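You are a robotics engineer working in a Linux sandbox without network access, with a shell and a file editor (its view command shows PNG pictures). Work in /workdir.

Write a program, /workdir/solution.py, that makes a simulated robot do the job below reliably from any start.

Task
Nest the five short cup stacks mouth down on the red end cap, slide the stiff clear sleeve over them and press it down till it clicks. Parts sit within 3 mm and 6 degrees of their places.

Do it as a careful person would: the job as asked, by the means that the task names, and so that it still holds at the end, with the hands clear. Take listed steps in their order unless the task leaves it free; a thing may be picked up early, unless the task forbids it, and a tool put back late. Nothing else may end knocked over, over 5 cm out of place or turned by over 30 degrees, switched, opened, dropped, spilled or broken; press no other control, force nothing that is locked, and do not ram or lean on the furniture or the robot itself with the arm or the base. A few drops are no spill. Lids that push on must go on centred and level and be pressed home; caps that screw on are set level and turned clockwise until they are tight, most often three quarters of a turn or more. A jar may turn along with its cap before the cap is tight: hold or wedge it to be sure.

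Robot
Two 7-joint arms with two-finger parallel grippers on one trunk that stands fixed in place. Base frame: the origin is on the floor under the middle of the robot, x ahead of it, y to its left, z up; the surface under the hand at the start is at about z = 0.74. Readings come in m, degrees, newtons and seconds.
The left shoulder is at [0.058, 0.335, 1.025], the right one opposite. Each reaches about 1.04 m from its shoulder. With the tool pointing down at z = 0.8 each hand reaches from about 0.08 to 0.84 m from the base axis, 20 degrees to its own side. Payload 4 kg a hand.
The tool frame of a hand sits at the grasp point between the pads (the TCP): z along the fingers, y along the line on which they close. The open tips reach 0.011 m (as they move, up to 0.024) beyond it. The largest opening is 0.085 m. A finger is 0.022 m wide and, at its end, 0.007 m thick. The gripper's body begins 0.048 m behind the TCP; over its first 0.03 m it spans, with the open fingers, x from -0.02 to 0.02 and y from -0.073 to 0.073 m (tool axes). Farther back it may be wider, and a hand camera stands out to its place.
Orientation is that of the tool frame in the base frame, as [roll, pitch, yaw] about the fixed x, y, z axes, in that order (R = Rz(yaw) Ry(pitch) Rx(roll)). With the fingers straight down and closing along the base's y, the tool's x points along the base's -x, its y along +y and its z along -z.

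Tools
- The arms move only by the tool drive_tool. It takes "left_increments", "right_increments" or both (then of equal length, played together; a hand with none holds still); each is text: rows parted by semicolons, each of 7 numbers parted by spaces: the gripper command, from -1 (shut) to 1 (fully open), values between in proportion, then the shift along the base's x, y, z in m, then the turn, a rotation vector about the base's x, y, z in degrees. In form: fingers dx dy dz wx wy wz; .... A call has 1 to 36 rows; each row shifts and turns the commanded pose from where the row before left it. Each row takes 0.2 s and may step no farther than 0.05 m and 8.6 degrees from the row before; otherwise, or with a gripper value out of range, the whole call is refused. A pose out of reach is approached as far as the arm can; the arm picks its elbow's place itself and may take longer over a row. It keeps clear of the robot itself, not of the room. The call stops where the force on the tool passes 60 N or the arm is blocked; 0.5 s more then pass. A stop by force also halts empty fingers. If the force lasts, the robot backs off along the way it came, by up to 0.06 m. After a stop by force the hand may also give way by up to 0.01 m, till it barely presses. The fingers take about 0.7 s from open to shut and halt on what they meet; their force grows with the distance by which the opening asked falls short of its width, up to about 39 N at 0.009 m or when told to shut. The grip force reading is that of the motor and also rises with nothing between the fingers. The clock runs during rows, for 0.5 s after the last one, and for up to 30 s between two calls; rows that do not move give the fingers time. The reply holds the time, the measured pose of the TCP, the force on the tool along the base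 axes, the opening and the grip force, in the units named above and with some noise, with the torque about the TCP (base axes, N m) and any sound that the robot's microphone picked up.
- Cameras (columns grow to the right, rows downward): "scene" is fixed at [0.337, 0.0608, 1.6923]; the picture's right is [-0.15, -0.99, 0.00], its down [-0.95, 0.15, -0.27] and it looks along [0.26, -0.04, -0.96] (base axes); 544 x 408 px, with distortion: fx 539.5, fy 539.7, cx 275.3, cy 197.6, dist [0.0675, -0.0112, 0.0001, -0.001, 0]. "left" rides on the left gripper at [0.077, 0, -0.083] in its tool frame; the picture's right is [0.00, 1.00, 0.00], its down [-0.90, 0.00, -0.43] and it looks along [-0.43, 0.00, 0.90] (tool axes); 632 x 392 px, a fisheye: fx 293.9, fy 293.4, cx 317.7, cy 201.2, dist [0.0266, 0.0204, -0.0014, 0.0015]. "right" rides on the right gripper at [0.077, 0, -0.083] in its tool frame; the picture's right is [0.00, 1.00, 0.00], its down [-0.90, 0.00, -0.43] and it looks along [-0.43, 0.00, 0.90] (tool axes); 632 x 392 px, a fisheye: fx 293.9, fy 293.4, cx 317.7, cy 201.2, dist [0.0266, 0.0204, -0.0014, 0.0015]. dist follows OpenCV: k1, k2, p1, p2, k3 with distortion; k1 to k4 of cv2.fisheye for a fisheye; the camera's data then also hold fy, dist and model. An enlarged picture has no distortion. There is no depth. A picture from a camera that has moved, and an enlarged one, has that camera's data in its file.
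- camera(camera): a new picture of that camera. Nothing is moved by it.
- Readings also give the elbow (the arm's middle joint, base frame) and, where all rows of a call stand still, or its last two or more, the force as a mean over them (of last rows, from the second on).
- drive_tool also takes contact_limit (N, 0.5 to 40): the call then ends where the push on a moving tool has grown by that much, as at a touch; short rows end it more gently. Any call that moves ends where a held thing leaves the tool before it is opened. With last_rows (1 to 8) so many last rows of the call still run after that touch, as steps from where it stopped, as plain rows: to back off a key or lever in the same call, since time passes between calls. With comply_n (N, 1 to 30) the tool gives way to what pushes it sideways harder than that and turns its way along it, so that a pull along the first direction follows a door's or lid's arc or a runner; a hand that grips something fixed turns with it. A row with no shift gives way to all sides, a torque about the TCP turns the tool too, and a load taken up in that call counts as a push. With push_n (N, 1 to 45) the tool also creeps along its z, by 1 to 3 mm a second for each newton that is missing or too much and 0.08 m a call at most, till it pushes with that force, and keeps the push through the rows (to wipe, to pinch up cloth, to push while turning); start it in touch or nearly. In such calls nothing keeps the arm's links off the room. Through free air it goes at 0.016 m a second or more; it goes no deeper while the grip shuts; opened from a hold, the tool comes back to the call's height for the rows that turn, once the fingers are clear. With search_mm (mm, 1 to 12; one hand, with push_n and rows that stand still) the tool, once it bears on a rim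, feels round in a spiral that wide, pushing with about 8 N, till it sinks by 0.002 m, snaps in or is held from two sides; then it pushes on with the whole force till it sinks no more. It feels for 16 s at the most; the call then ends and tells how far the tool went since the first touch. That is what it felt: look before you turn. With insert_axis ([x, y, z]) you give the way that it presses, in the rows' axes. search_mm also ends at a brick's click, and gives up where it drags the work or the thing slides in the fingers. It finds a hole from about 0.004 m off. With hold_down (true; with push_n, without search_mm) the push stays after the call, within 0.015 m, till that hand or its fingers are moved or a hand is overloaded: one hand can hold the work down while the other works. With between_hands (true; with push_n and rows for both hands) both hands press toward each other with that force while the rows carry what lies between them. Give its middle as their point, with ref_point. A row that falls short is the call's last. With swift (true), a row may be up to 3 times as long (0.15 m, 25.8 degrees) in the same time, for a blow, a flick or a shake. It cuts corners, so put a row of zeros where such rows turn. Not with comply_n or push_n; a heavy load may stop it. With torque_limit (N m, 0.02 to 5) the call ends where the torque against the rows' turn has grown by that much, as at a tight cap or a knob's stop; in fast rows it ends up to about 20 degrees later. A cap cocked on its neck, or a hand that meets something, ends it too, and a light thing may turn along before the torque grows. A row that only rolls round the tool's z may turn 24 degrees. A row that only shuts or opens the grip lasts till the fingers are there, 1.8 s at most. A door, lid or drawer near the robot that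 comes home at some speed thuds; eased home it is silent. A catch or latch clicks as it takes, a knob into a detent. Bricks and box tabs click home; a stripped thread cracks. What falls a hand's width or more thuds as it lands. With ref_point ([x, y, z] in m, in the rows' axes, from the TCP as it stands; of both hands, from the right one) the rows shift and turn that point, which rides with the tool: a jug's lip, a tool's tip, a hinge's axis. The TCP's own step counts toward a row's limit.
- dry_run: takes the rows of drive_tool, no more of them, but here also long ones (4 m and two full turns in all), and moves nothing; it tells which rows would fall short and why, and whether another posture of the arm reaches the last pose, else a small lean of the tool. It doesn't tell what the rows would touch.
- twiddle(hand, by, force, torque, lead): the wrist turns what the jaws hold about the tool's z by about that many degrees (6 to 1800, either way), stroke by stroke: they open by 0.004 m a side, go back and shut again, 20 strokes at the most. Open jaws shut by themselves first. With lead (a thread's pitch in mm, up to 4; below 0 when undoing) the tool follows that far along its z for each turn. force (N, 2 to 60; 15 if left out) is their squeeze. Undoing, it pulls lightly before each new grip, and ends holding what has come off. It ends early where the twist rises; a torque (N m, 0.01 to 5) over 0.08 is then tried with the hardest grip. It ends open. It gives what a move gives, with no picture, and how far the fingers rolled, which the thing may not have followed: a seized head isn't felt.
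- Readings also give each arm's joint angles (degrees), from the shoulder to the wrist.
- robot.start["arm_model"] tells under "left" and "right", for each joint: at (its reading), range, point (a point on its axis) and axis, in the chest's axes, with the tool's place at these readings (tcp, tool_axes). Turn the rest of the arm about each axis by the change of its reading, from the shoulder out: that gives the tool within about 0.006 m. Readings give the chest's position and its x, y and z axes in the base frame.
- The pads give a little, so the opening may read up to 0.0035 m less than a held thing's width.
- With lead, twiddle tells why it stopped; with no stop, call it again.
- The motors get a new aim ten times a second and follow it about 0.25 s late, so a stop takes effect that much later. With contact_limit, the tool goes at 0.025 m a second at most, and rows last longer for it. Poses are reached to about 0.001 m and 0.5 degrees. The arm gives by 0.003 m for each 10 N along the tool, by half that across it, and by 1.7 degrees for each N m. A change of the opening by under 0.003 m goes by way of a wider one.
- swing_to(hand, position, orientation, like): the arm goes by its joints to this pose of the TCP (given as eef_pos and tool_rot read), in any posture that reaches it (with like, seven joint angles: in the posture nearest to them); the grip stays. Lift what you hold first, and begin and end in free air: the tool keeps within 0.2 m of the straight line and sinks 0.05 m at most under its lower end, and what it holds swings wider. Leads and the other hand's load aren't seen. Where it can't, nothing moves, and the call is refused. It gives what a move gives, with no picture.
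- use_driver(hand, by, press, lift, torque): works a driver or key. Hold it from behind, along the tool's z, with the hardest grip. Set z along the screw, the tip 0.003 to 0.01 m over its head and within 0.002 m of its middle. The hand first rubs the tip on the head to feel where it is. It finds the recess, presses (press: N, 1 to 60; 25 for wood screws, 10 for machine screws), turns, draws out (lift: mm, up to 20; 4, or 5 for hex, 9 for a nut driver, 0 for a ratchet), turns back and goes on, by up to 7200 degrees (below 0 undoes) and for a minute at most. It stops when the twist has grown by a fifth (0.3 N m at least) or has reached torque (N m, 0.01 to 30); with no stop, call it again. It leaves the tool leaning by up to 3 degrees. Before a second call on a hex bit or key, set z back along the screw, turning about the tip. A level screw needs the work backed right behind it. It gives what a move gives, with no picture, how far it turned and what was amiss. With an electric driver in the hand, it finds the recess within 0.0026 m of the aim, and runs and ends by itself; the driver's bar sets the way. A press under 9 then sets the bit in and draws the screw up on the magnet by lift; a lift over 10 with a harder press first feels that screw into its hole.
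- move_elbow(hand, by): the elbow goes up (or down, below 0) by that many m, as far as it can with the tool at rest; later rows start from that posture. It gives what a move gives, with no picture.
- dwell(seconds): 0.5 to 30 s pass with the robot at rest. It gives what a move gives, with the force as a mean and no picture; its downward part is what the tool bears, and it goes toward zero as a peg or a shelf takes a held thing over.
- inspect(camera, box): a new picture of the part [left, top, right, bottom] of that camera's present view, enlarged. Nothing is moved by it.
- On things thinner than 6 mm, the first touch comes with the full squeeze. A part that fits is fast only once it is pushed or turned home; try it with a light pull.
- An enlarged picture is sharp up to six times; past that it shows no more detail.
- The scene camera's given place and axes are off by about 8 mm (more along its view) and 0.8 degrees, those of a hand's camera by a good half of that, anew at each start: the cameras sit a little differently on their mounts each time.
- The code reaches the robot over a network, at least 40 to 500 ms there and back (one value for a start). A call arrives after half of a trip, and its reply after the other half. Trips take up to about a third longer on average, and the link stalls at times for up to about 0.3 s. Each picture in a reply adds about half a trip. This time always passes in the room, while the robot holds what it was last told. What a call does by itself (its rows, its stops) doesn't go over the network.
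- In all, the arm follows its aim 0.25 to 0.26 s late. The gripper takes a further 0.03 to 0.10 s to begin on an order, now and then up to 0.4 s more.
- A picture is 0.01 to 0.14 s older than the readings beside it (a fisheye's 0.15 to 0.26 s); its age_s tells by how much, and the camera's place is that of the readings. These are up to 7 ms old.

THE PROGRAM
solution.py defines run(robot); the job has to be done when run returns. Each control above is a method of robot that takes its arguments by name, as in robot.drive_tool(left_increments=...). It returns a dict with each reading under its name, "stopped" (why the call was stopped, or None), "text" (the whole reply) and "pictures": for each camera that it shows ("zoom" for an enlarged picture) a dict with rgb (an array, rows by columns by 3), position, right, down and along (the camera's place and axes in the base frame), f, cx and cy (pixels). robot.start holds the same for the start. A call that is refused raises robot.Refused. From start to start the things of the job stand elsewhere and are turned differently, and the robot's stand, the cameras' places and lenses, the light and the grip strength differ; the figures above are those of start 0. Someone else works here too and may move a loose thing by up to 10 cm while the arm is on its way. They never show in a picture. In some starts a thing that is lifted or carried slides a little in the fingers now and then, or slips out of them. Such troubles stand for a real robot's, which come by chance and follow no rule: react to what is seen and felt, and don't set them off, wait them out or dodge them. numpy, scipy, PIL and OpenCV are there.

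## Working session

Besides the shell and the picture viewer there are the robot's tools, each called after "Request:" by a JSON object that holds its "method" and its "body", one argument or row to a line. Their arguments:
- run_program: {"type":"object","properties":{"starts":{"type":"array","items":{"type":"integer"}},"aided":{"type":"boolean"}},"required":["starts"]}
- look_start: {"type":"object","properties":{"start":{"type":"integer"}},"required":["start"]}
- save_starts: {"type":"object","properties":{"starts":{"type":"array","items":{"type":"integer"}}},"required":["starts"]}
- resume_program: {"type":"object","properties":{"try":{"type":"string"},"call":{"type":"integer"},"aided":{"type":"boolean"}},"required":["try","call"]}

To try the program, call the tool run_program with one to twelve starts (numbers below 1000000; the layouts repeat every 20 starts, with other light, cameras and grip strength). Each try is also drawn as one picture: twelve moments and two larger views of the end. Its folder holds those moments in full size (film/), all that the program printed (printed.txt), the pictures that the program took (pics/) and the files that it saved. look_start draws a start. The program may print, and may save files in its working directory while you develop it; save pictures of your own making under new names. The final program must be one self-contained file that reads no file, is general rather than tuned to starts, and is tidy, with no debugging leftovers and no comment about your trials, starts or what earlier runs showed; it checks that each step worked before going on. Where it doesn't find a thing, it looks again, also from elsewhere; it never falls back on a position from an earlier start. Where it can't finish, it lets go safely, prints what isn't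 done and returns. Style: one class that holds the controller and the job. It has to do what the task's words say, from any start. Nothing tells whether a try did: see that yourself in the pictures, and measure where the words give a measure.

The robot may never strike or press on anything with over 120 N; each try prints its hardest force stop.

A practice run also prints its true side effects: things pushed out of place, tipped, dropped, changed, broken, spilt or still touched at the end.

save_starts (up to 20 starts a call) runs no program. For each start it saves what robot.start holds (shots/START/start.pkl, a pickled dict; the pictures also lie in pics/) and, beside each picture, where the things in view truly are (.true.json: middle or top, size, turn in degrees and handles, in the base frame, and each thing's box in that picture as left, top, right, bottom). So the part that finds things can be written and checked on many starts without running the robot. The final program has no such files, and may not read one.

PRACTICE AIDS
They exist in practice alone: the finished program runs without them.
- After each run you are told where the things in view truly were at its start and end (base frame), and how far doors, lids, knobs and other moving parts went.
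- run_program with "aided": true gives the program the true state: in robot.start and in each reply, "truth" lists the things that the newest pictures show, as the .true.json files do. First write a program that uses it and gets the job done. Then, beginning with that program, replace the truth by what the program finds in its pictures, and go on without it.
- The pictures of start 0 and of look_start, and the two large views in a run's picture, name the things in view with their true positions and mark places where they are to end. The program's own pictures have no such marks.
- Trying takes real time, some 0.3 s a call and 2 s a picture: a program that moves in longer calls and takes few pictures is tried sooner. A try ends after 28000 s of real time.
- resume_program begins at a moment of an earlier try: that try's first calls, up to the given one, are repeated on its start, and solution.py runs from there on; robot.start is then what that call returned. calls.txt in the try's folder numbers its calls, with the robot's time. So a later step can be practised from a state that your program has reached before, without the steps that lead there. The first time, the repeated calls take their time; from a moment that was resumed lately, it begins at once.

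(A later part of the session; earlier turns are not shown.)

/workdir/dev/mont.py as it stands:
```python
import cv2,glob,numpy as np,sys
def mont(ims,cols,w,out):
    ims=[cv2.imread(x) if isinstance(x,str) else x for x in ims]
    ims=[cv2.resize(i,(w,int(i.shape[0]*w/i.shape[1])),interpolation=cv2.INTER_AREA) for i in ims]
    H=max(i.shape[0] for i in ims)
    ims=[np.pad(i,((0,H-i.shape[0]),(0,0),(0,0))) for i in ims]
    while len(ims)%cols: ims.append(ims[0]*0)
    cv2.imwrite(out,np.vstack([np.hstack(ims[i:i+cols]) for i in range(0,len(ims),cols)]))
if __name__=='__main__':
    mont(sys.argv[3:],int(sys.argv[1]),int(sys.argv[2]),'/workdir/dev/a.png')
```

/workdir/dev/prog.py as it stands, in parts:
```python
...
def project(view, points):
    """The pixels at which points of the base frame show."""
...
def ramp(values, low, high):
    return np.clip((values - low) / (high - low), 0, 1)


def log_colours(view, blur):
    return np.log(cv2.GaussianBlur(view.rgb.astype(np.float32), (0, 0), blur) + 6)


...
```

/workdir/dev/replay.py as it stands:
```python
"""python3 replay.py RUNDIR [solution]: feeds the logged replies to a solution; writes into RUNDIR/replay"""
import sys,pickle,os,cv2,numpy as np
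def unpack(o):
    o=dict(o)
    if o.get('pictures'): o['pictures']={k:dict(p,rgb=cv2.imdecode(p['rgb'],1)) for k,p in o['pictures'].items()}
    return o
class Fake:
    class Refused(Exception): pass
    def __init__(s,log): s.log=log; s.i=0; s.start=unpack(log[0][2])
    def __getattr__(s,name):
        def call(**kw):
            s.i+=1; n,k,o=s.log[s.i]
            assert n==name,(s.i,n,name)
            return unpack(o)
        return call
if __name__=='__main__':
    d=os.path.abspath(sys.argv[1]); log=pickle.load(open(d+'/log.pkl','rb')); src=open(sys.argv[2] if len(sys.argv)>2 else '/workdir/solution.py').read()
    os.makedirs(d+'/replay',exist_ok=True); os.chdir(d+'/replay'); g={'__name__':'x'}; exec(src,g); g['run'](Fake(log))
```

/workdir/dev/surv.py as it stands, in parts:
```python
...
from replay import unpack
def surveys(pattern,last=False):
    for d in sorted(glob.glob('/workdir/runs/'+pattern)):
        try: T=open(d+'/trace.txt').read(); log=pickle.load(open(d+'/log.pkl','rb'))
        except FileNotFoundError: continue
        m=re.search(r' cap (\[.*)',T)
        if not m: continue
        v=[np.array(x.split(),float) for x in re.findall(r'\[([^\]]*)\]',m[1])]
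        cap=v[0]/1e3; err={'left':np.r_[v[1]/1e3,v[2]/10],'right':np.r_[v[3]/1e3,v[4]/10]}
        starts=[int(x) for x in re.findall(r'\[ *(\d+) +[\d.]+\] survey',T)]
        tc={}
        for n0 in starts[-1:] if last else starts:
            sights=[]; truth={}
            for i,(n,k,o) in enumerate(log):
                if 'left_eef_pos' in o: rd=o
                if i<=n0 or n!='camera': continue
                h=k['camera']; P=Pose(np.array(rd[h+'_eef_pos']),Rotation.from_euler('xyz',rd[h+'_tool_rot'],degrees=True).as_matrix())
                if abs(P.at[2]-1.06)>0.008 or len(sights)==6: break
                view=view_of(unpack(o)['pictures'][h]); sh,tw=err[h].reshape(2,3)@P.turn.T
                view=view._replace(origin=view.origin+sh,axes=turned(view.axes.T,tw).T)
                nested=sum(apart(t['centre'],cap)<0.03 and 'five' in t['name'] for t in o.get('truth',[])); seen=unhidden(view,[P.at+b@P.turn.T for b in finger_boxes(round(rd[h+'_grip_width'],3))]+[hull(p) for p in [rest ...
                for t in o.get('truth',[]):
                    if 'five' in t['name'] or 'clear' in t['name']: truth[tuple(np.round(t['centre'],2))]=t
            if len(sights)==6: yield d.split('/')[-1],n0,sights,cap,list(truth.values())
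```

View /workdir/dev/a.png

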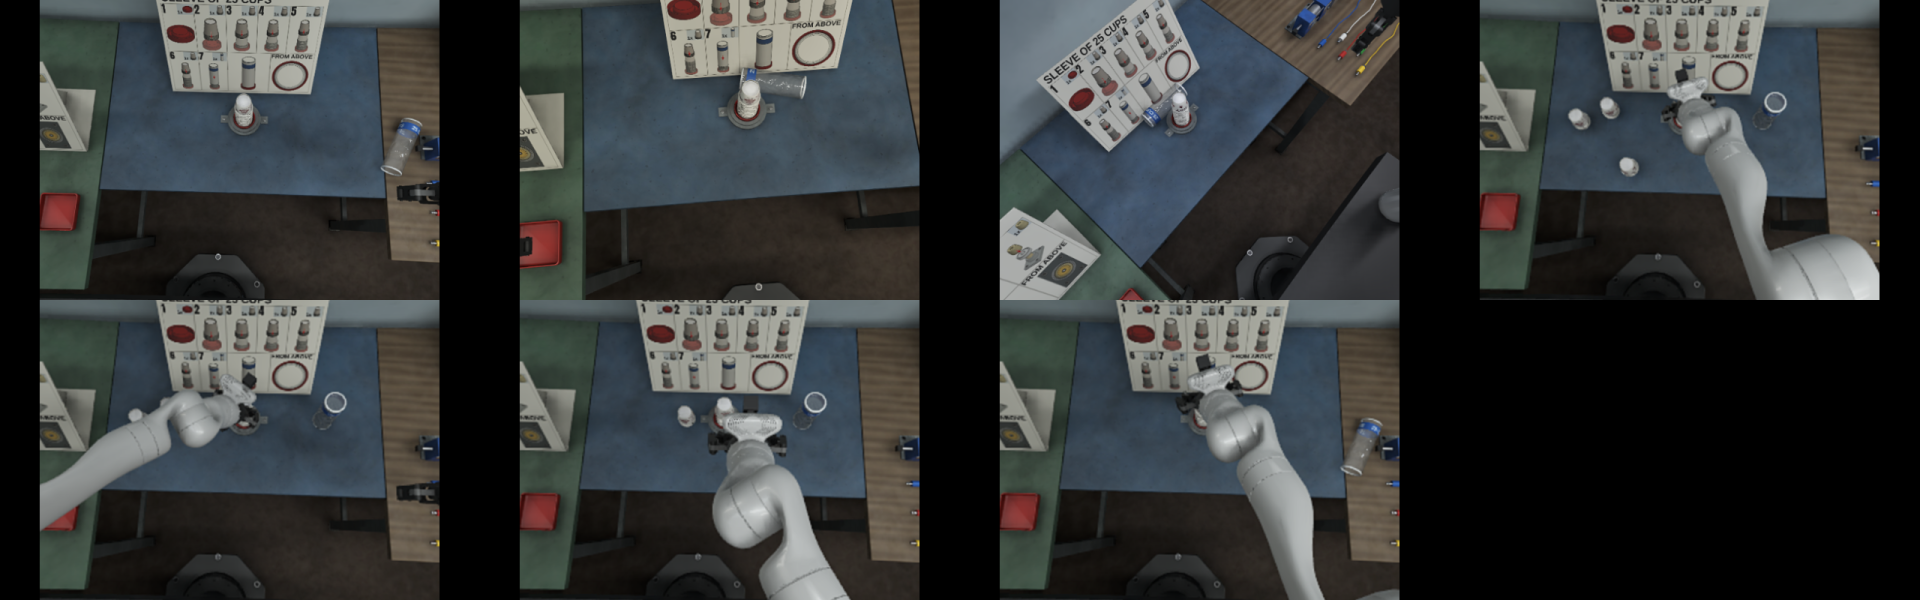

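```bash
cd /workdir/dev; sed -i 's/len(sights)==6: break/len(sights)==most: break/; s/def surveys(pattern,last=False)/def surveys(pattern,last=False,most=6)/; s/if len(sights)==6: yield/if len(sights)>=6: yield/' surv.py
cat > t11.py <<'E'
import pickle
from surv import *
from mont import mont
S=[list(surveys(p,most=12))[k] for p,k in (('017_start18',-1),('017_start19',-1),('017_start13',-1))]
pickle.dump([(n,c,[tuple(s._replace(view=tuple(s.view))) for s in si],cap,t) for n,c,si,cap,t in S],open('/tmp/surv2.pkl','wb'))
ims=[]
for n,c,si,cap,T in S[:2]:
    t=[t for t in T if 'clear' in t['name']][0]; print(n,len(si),t)
    for raw in (1,0):
      for s in si[:3]+si[-5:]:
        c=project(s.view,np.array(t['centre'])).astype(int); h=70
        lc=log_colours(s.view,0.7); d=lc[...,2]-lc[...,0]; d0=np.median(d[s.blue>0.9])
        im=s.view.rgb[...,::-1].astype(float) if raw else np.dstack([s.blue*0.6,s.pale*0.5,ramp(d-d0,0.15,0.4)*s.seen])*255
        im=np.pad(im,((100,100),(100,100),(0,0))); x,y=np.clip(c,-20,[650,410])+100
        ims.append(cv2.resize(im[y-h:y+h,x-h:x+h].astype(np.uint8),None,fx=2,fy=2,interpolation=1))
mont(ims,8,240,'a.png')
E
python3 t11.py
```

```text
017_start18 12 {'name': 'stiff clear sleeve', 'centre': [0.777, -0.032, 0.768], 'size': [0.057, 0.057, 0.158], 'yaw': 166.0, 'tilt': 90, 'foot_top_z': [0.736, 0.8]}
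017_start19 12 {'name': 'stiff clear sleeve', 'centre': [0.79, -0.11, 0.768], 'size': [0.057, 0.057, 0.158], 'yaw': 178.0, 'tilt': 90, 'foot_top_z': [0.737, 0.799]}
```

View /workdir/dev/a.png

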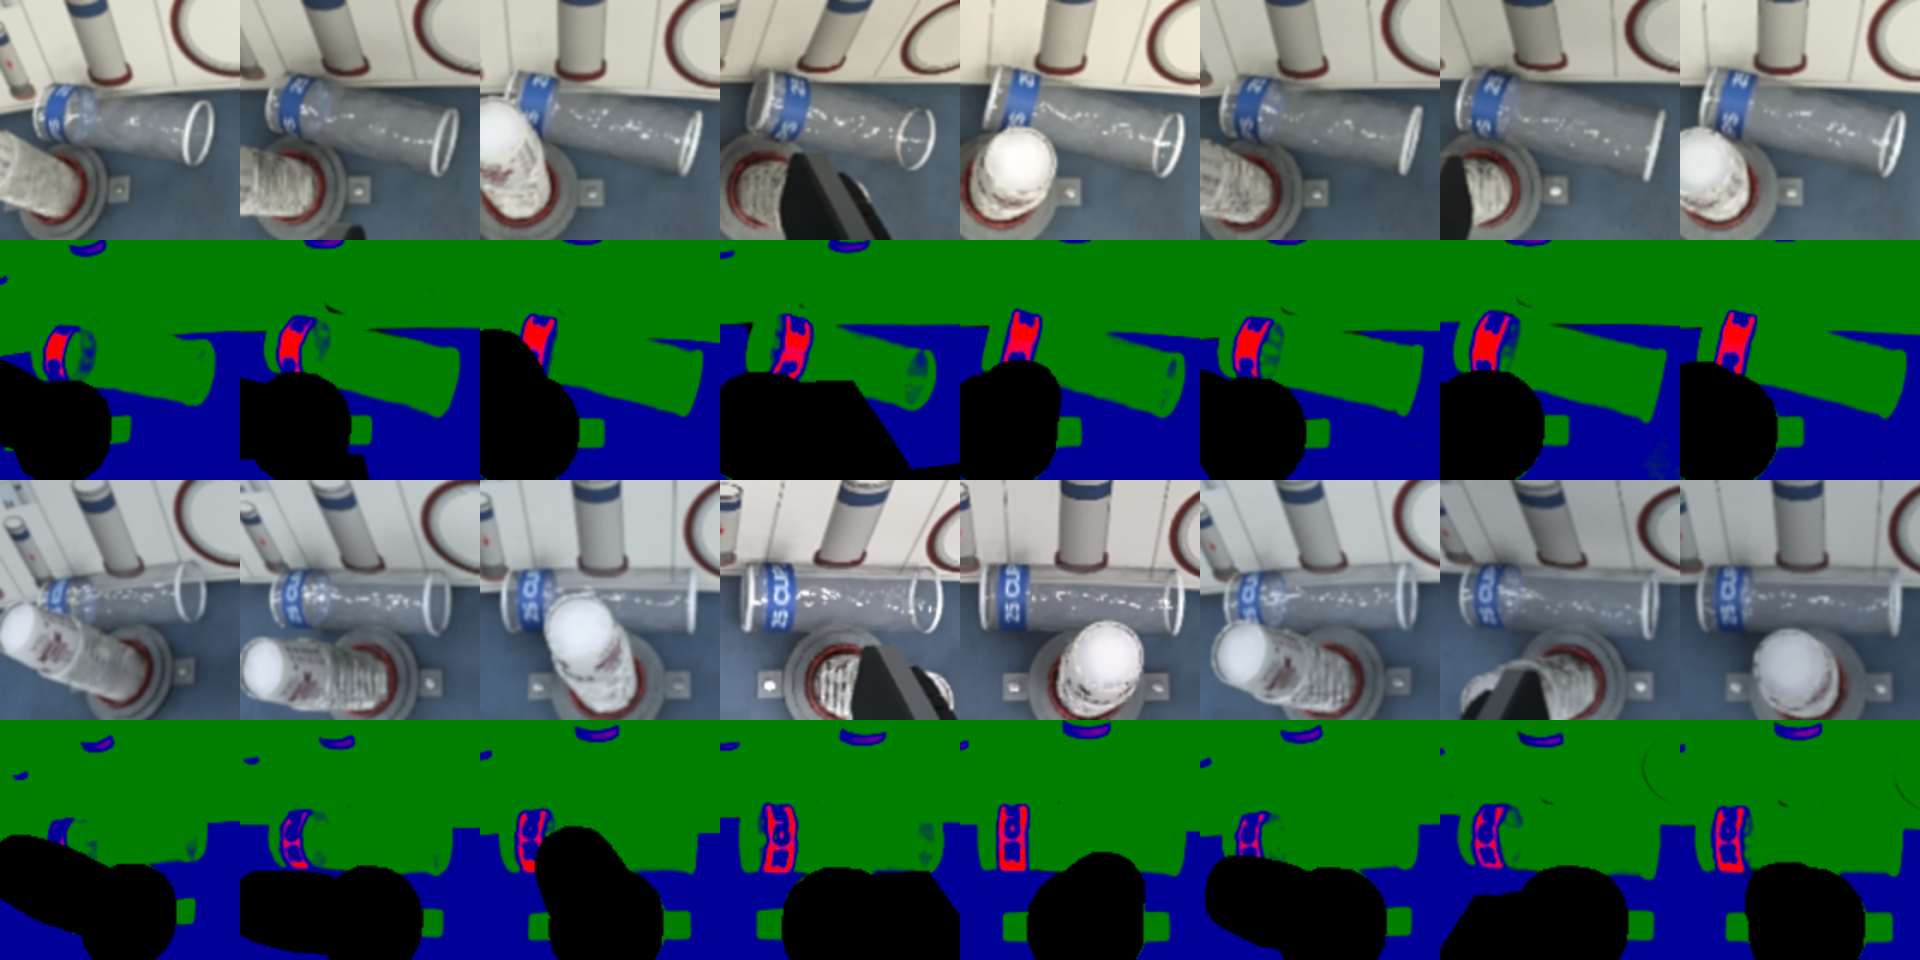

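```bash
cd /workdir; ls; ls dev; wc -l dev/prog.py; cat dev/build.sh
```

```text
dev
pics
runs
shots
solution.py
start0
a.png
b.png
base.py
build.sh
calls.py
exp_drop.py
exp_lay.py
exp_mouth.py
exp_slip.py
exp_watch.py
geo.py
geo2.py
geo3.py
harness.py
m0.png
m12.png
m18.png
m6.png
mont.py
p1_head.py
prog.py
prog_v1.py
prog_v2.py
prog_v3.py
replay.py
rings.py
summ.py
surv.py
t1.py
t10.py
t11.py
t2.py
t3.py
t4.py
t5.py
t6.py
t7.py
t8.py
t8.sh
t9.py
1245 dev/prog.py
#!/bin/sh
cd /workdir/dev
if [ "$1" = final ]; then cp prog.py ../solution.py; else cat prog.py harness.py > ../solution.py; fi
python3 -c "import ast;ast.parse(open('/workdir/solution.py').read())" && wc -l ../solution.py
```

```bash
cd /workdir; sed -n 1,420p dev/prog.py
```

```text
"""Nest five cup stacks on the red end cap, then click the clear sleeve down over them.

Both hand cameras are calibrated on the cap and survey the table. Every part is measured again just
before it is gripped and while it is held. A step that does not go as expected raises RuntimeError:
the hand then backs off, the table is surveyed anew and the job goes on from what is really there.
Lengths are in metres, angles in degrees and forces in newtons.
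"""
from collections import namedtuple
from functools import lru_cache
from itertools import product

import cv2
import numpy as np
from scipy.ndimage import distance_transform_edt, label, map_coordinates
from scipy.optimize import least_squares
from scipy.spatial.transform import Rotation

Pose = namedtuple("Pose", "at turn")
# A picture with its camera. The rows of axes are right, down and along; dist is None if enlarged.
View = namedtuple("View", "rgb origin axes focal middle dist")
# A wide view with a value from 0 to 1 for each pixel; seen is 0 where known things are in view.
Sight = namedtuple("Sight", "view blue pale red light seen")
# A bright circle that lies depth under a part's top and shows best in one colour channel.
Ring = namedtuple("Ring", "depth inner outer channel")
# A round thing: its radius at some depths under its top, and the ring on its top.
Shape = namedtuple("Shape", "name depths radii ring", defaults=(None,))
# The axis of a part points from its mouth to its closed top.
Part = namedtuple("Part", "shape top axis")
# How far under a part's top it is held, the fingers' openings, and their angles to its axis.
Grip = namedtuple("Grip", "depth wide tight leans")
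Choice = namedtuple("Choice", "cost pose")
Plan = namedtuple("Plan", "cost hand grip part pick goal place")

STACK = Shape("cup stack", (0, 0.050, 0.067), (0.0187, 0.025, 0.025), Ring(0, 0.0177, 0.0188, 1))
SLEEVE = Shape("sleeve", (0, 0.158), (0.0285, 0.0285), Ring(0, 0.0236, 0.0276, 0))
CAP = Shape("end cap", (0, 0.025), (0.032, 0.032), Ring(0, 0.0298, 0.0318, 0))
COLLAR = Shape("holder's collar", (0, 0.016), (0.044, 0.044))
FLANGE = Shape("holder's flange and lugs", (0, 0.005), (0.072, 0.072))
SLEEVE_MOUTH = Ring(0.157, 0.0269, 0.0284, 0)
TOP_GRIPS = {STACK: Grip(0.017, 0.064, 0.0385, (30, 22, 38, 46)),
             SLEEVE: Grip(0.023, 0.085, 0.050, (40, 36, 45))}
MOUTH_GRIPS = {STACK: Grip(0.035, 0.070, 0.042, (135, -135, 120, -120)),
               SLEEVE: Grip(0.130, 0.085, 0.050, (135, -135, 120, -120))}
PRESS = Grip(0.0, 0.0, 0.0, ())
RIGHTING_LEANS = (50, -50, 42, -42, 58, -58)
TURNING_LEANS = (90, -90, 70, -70)
LABEL_DEPTHS = (0.004, 0.018, 0.024, 0.030, 0.06)
STACKS = 5
PITCH = 0.021           # each nested stack raises the pile by this much
SEAT_DEPTH = 0.013      # the cups and the sleeve stand this far under the cap's rim
ROUGH_TABLE = 0.74      # until it has been measured
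CARD_HEIGHT = 0.28      # the instruction cards on the benches are no taller than this
CARD_LEAN = 0.45        # and lean away from the robot by at least this much of their height
OVER_PARTS = 0.21       # an empty hand travels at least this high over the table
OVER_CARDS = 0.32
LEAST_GAP = 0.003
RING_SEEN = 0.42        # a ring counts as found when this share of its edges shows
ROUNDS = 20             # how often the table is surveyed before the job is given up

SIDES = {"left": 1, "right": -1}
SHOULDER = np.array([0.058, 0.335, 1.025])
ARM_REACH = 0.72        # from the shoulder to the wrist
LEAST_STRETCH = 0.37    # the share of that reach at which the elbow is fully bent
HAND_LENGTH = 0.3095    # from the wrist to the grasp point
FULL_OPENING = 0.085
REST_POSTURE = [-20, 12, 0, 90, 0, 75, 20]
UP = np.array([0.0, 0.0, 1.0])
MAP_CORNER, MAP_CELL, MAP_SIZE = np.array([0.25, -0.70]), 0.004, (200, 350)

# Where a hand looks at the cap to calibrate its camera: swing, lean, back, aside and height.
CAP_LOOKS = ((0, 30, 0.06, 0.17, 0.32), (45, 30, 0.06, 0.03, 0.23), (0, 50, 0.01, 0.0, 0.23),
             (-45, 30, 0.06, -0.03, 0.23), (0, 12, 0.13, -0.06, 0.23), (0, 35, 0.03, -0.12, 0.3),
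             (0, 30, 0.03, 0.0, 0.2), (30, 42, 0.0, 0.08, 0.26), (-30, 20, 0.08, 0.08, 0.26))
# Where a hand surveys the table: ahead of the cap, out to its own side, and its lean.
STATIONS = ((-0.16, 0.27, 25), (-0.04, 0.22, 35), (-0.13, 0.05, 30))


# ---- Geometry ----

def unit(vector):
    return vector / np.maximum(np.linalg.norm(vector, axis=-1, keepdims=True), 1e-9)


def circle(count):
    """Evenly spaced unit vectors in a plane."""
    angles = np.arange(count) * 2 * np.pi / count
    return np.stack([np.cos(angles), np.sin(angles)], axis=-1)


def compass(count):
    """Evenly spaced level unit vectors."""
    return np.pad(circle(count), ((0, 0), (0, 1)))


def heading(degrees):
    """The level unit vector that points this far to the left of ahead."""
    return np.array([np.cos(np.radians(degrees)), np.sin(np.radians(degrees)), 0.0])


def bearing(vector):
    return np.degrees(np.arctan2(vector[1], vector[0]))


def apart(first, second):
    """The level distance between points."""
    return np.linalg.norm(np.asarray(first)[..., :2] - np.asarray(second)[..., :2], axis=-1)


def at_height(point, height):
    return np.array([point[0], point[1], height])


def across(axis):
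    """Two unit vectors square to an axis and to each other, as rows."""
    first = unit(np.cross(axis, [0.48, 0.6, 0.64]))
    return np.stack([first, np.cross(axis, first)], axis=-2)


def attitude(azimuth, lean):
    """Tool axes for fingers that lean from straight down toward azimuth, camera on the far side."""
    ahead, lean = heading(azimuth), np.radians(lean)
    x, z = np.cos(lean) * ahead + np.sin(lean) * UP, np.sin(lean) * ahead - np.cos(lean) * UP
    return np.stack([x, np.cross(z, x), z], axis=1)


def turn_between(start, end):
    """The rotation vector about the base axes from one attitude to another."""
    return Rotation.from_matrix(end @ start.T).as_rotvec(degrees=True)


def angle_between(start, end):
    return np.linalg.norm(turn_between(start, end))


def turned(turn, degrees):
    return Rotation.from_rotvec(degrees, degrees=True).as_matrix() @ turn


def raised(pose, by):
    return Pose(pose.at + by * UP, pose.turn)


def drawn_back(pose, by):
    return Pose(pose.at - by * pose.turn[:, 2], pose.turn)


def no_lower(pose, height):
    return raised(pose, max(0, height - pose.at[2]))


def between(start, end, share):
    return Pose(start.at + share * (end.at - start.at),
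                turned(start.turn, share * turn_between(start.turn, end.turn)))


def step_between(start, end):
    """The shift and the turn from one pose to another."""
    return np.r_[end.at - start.at, turn_between(start.turn, end.turn)]


def sweep(path):
    """Closely spaced poses along the straight legs of a path."""
    poses = []
    for start, end in zip(path, path[1:]):
        steps = max(np.linalg.norm(end.at - start.at) / 0.015,
                    angle_between(start.turn, end.turn) / 8)
        poses += [between(start, end, share) for share in np.linspace(0, 1, int(steps) + 2)]
    return poses


def shoulder(hand):
    return SHOULDER * [1, SIDES[hand], 1]


def stretch(hand, pose):
    """How far the wrist is from the shoulder, as a share of the arm's reach."""
    return np.linalg.norm(pose.at - HAND_LENGTH * pose.turn[:, 2] - shoulder(hand)) / ARM_REACH


def length(shape):
    return shape.depths[-1]


def mouth(part):
    return part.top - length(part.shape) * part.axis


def middle_of(part):
    return part.top - length(part.shape) / 2 * part.axis


def stands(part):
    return part.axis[2] > 0.9


def resting(shape, feet, axis):
    """A part, or many, with a given axis and resting on the table with its middle over feet."""
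    height = max(np.array(shape.depths) * axis[2] + np.array(shape.radii) * np.hypot(*axis[:2]))
    return Part(shape, feet + length(shape) / 2 * at_height(axis, 0) + height * UP, axis)


def lying_axes(shape, count):
    """The axes of a part that lies on its side, in so many directions."""
    return unit(compass(count) - (shape.radii[1] - shape.radii[0]) / shape.depths[1] * UP)


def in_tool(part, pose):
    return Part(part.shape, (part.top - pose.at) @ pose.turn, part.axis @ pose.turn)


def in_base(load, pose):
    return Part(load.shape, pose.at + pose.turn @ load.top, pose.turn @ load.axis)


def holding(load, turn, goal):
    """The pose, close to a given attitude, that holds a load just like the goal."""
    turn = turned(turn, np.degrees(np.cross(turn @ load.axis, goal.axis)))
    return Pose(goal.top - turn @ load.top, turn)


def surface(shape, tops, axes, depths):
    """Points on the wall of one or many placings of a shape, in circles at the given depths."""
    spokes = circle(16) @ across(axes)
    radii = np.interp(depths, shape.depths, shape.radii)
    return np.concatenate([(tops - depth * axes)[..., None, :] + radius * spokes
                           for depth, radius in zip(depths, radii)], axis=-2)


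def hull(part):
    return surface(*part, np.linspace(0, length(part.shape), 8))


def distance_to(part, points):
    """How far points lie outside a part; zero inside."""
    depth = (part.top - points) @ part.axis
    radial = np.linalg.norm(points - part.top + depth[..., None] * part.axis, axis=-1)
    beside = radial - np.interp(depth, part.shape.depths, part.shape.radii)
    beyond = np.maximum(-depth, depth - length(part.shape))
    return np.hypot(np.maximum(beside, 0), np.maximum(beyond, 0))


def box_points(*spans):
    """Points on the faces of a box, about a centimetre apart."""
    steps = [np.linspace(low, high, int(abs(high - low) / 0.011) + 2) for low, high in spans]
    points = np.stack(np.meshgrid(*steps), axis=-1).reshape(-1, 3)
    return points[np.isclose(points[:, :, None], np.array(spans)).any(axis=(1, 2))]


def tip_length(opening):
    """How far the fingertips reach beyond the grasp point."""
    return np.sqrt(0.057 ** 2 - (opening / 2 - 0.005) ** 2) - 0.033


@lru_cache(maxsize=None)
def finger_boxes(opening):
    """The fingers, their links and the palm, each as points in the tool frame."""
    half, tip = opening / 2, tip_length(opening)
    boxes = [box_points((-0.02, 0.02), (-0.04, 0.04), (-0.1, -0.048))]
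    for x, y, z in (((-0.011, 0.011), (half, half + 0.014), (tip - 0.04, tip)),
                    ((-0.018, 0.018), (half - 0.006, half + 0.031), (tip - 0.062, tip - 0.038)),
                    ((-0.02, 0.02), (0.02, max(half + 0.031, 0.064)), (-0.097, tip - 0.06))):
        boxes += [box_points(x, y, z) * [1, side, 1] for side in (1, -1)]
    return boxes


@lru_cache(maxsize=None)
def hand_points(opening):
    """The whole hand up to the wrist, with its camera and fittings, as points in the tool frame."""
    fittings = [box_points((0.062, 0.096), (-0.014, 0.014), (-0.12, -0.081)),
                box_points((0.03, 0.08), (-0.048, 0.048), (-0.178, -0.128)),
                box_points((-0.055, -0.03), (-0.016, 0.016), (-0.122, -0.079))]
    wrist = [compass(16) * (0.04 if back < 0.16 else 0.05) - back * UP
             for back in np.arange(0.092, 0.37, 0.018)]
    return np.concatenate(finger_boxes(opening) + fittings + wrist)


# ---- Pictures ----

SPOKES = circle(72)
PINCH = SPOKES[:, 1] ** 2   # how much of a squeeze each spoke of a ring loses


def view_of(picture):
    return View(picture["rgb"], np.array(picture["position"]),
                np.array([picture["right"], picture["down"], picture["along"]]),
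                np.array([picture["f"], picture.get("fy", picture["f"])]),
                np.array([picture["cx"], picture["cy"]]), picture.get("dist"))


def project(view, points):
    """The pixels at which points of the base frame show."""
    local = (points - view.origin) @ view.axes.T
    if view.dist is None:
        return view.middle + view.focal * local[..., :2] / local[..., 2:]
    off_axis = np.linalg.norm(local[..., :2], axis=-1, keepdims=True) + 1e-12
    angle = np.arctan2(off_axis, local[..., 2:])
    bent = angle * np.polyval([*view.dist[::-1], 1], np.minimum(angle, 1.4) ** 2)
    return view.middle + view.focal * local[..., :2] * bent / off_axis


def sample(image, pixels):
    """The values of an image between its pixels; zero outside it."""
    return map_coordinates(image, [pixels[..., 1], pixels[..., 0]], order=1)


def ramp(values, low, high):
    return np.clip((values - low) / (high - low), 0, 1)


def log_colours(view, blur):
    return np.log(cv2.GaussianBlur(view.rgb.astype(np.float32), (0, 0), blur) + 6)


def shows_red(view, centre):
    """Whether the picture is red round a point."""
    red, green, _ = np.moveaxis(log_colours(view, 1.2), -1, 0)
    return np.median(sample(red - green, project(view, centre + 0.008 * compass(16)))) > 0.4


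def ring_vote(light, view, ring, centre, frame, pinch, reach):
    """The share of a ring that stands out at its best place in one plane, and that place."""
    cell = 0.0004
    margin = 0.0005 + (ring.outer - ring.inner) / 8
    radii = np.array([ring.inner - margin, (ring.inner + ring.outer) / 2, ring.outer + margin])
    shifts = SPOKES[::2, None] * (radii - pinch * PINCH[::2, None])[..., None]
    shifts = np.rint(shifts / cell).astype(int)
    border, span = np.abs(shifts).max(), int(reach / cell)
    steps = np.arange(-border - span, border + span + 1) * cell
    plane = centre + steps[:, None, None] * frame[0] + steps[None, :, None] * frame[1]
    flat = cv2.remap(light, project(view, plane).astype(np.float32), None, cv2.INTER_LINEAR,
                     borderMode=cv2.BORDER_REPLICATE)
    size, votes = 2 * span + 1, 0
    for spoke in shifts + border:
        inner, middle, outer = (flat[i:i + size, j:j + size] for i, j in spoke)
        votes = votes + ramp(middle - np.maximum(inner, outer), 0.01, 0.1)
    i, j = np.unravel_index(np.argmax(votes), votes.shape)
    return votes[i, j] / len(shifts), plane[i + border, j + border]


def find_edges(light, view, centre, spokes, radii, offsets):
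    """Along each spoke, the point where the light falls fastest, and how fast it falls there."""
    points = centre + spokes[:, None] * (radii[:, None] + offsets)[..., None]
    fall = -np.gradient(sample(light, project(view, points)), axis=1)
    fall /= abs(offsets[1] - offsets[0]) * 1000
    return points[np.arange(len(points)), fall.argmax(axis=1)], fall.max(axis=1)


def fit_ring(light, view, ring, centre, frame, pinch, free):
    """Draw a ring onto the edges near it. Gives the share of them that shows, and its middle.

    The rows of frame are two directions in the ring's plane, and its axis; free tells which of the
    shifts along them, and whether the pinch, may change.
    """
    def misfit(change):
        middle, rays = centre + (change * free)[:3] @ frame, edges - view.origin
        depths = (middle - view.origin) @ frame[2] / (rays @ frame[2])
        radii = np.linalg.norm(view.origin + rays * depths[..., None] - middle, axis=-1)
        wanted = np.array([[ring.inner], [ring.outer]]) - (pinch + change[3] * free[3]) * PINCH
        return ((radii - wanted) * ramp(falls, 0.02, 0.12)).ravel()

    for span in (0.0009, 0.0007, 0.0005):
        offsets = np.linspace(-span, span, 41)
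        edges, falls = map(np.array, zip(*(
            find_edges(light, view, centre, SPOKES @ frame[:2], radius - pinch * PINCH, outward)
            for radius, outward in ((ring.inner, -offsets), (ring.outer, offsets)))))
        fit = least_squares(misfit, np.zeros(4), bounds=(-0.01, 0.01), loss="cauchy",
                            f_scale=0.00015, x_scale=0.001, gtol=None, max_nfev=20)
        centre, pinch = centre + (fit.x * free)[:3] @ frame, pinch + fit.x[3] * free[3]
    return np.mean((np.abs(fit.fun) < 0.0003) & (falls.ravel() > 0.08)), centre


def find_ring(view, ring, centre, axis, reach, rise, squeeze=None):
    """Measure a ring near centre: within reach across its axis and within rise along it.

    With squeeze, the ring may be pinched along that direction. Gives the share of its edges that
    shows, and its middle.
    """
    light = log_colours(view, 1.2)[..., ring.channel].copy()
    frame, pinches = np.array([*across(axis), axis]), [0]
    if squeeze is not None:
        long_way = unit(np.cross(squeeze, axis))
        frame, pinches = np.array([long_way, np.cross(axis, long_way), axis]), [0, 0.0007, 0.0014]
    step = (np.linalg.norm(view.origin - centre) - rise) * 0.0005 / ring.outer
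    heights = np.linspace(-rise, rise, int(np.ceil(2 * rise / step)) + 1)
    trials = [(*ring_vote(light, view, ring, centre + height * axis, frame, pinch, reach), pinch)
              for height, pinch in product(heights, pinches)]
    trials.sort(key=lambda trial: -trial[0])
    free = np.array([True, True, rise > 0, squeeze is not None])
    return max((fit_ring(light, view, ring, middle, frame, pinch, free)
                for _, middle, pinch in trials[:3]), key=lambda fit: fit[0])


def unhidden(view, solids):
    """One where a wide picture shows the room, zero on some convex solids and in dark corners."""
    hidden = (view.rgb.max(axis=2) < 12).astype(np.uint8)
    for points in solids:
        cv2.fillConvexPoly(hidden, cv2.convexHull(project(view, points).astype(np.int32)), 1)
    return 1 - cv2.dilate(hidden, np.ones((7, 7), np.uint8)).astype(np.float32)


def table_colour(view, seen):
    """The usual colour of the table top in front of the robot, as logarithms."""
    pixels = project(view, box_points((0.5, 0.72), (-0.25, 0.25), (ROUGH_TABLE, ROUGH_TABLE)))
    columns, rows = pixels[sample(seen, pixels) > 0.99].astype(int).T
    colours = log_colours(view, 0.7)[rows, columns]
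    blueness = colours[:, 2] - colours[:, 0]
    return np.median(colours[blueness >= np.median(blueness)], axis=0)


def sight_of(view, seen, table):
    """Sort the pixels of a wide view by how their colour differs from the table's."""
    red, green, blue = np.moveaxis(log_colours(view, 0.7) - table.astype(np.float32), -1, 0)
    bluish = ramp(blue - red, -0.22, -0.12)
    bare = bluish * ramp(blue - red, 0.45, 0.3) * ramp(blue - green, -0.2, -0.12)
    return Sight(view, seen * bare * ramp(np.abs(green), 0.9, 0.7),
                 seen * (1 - bluish) * ramp(red, -0.4, -0.1),
                 seen * ramp(red - green, 0.5, 0.8), red.copy(), seen)


def outline_match(sight, shape, tops, axes, slack):
```

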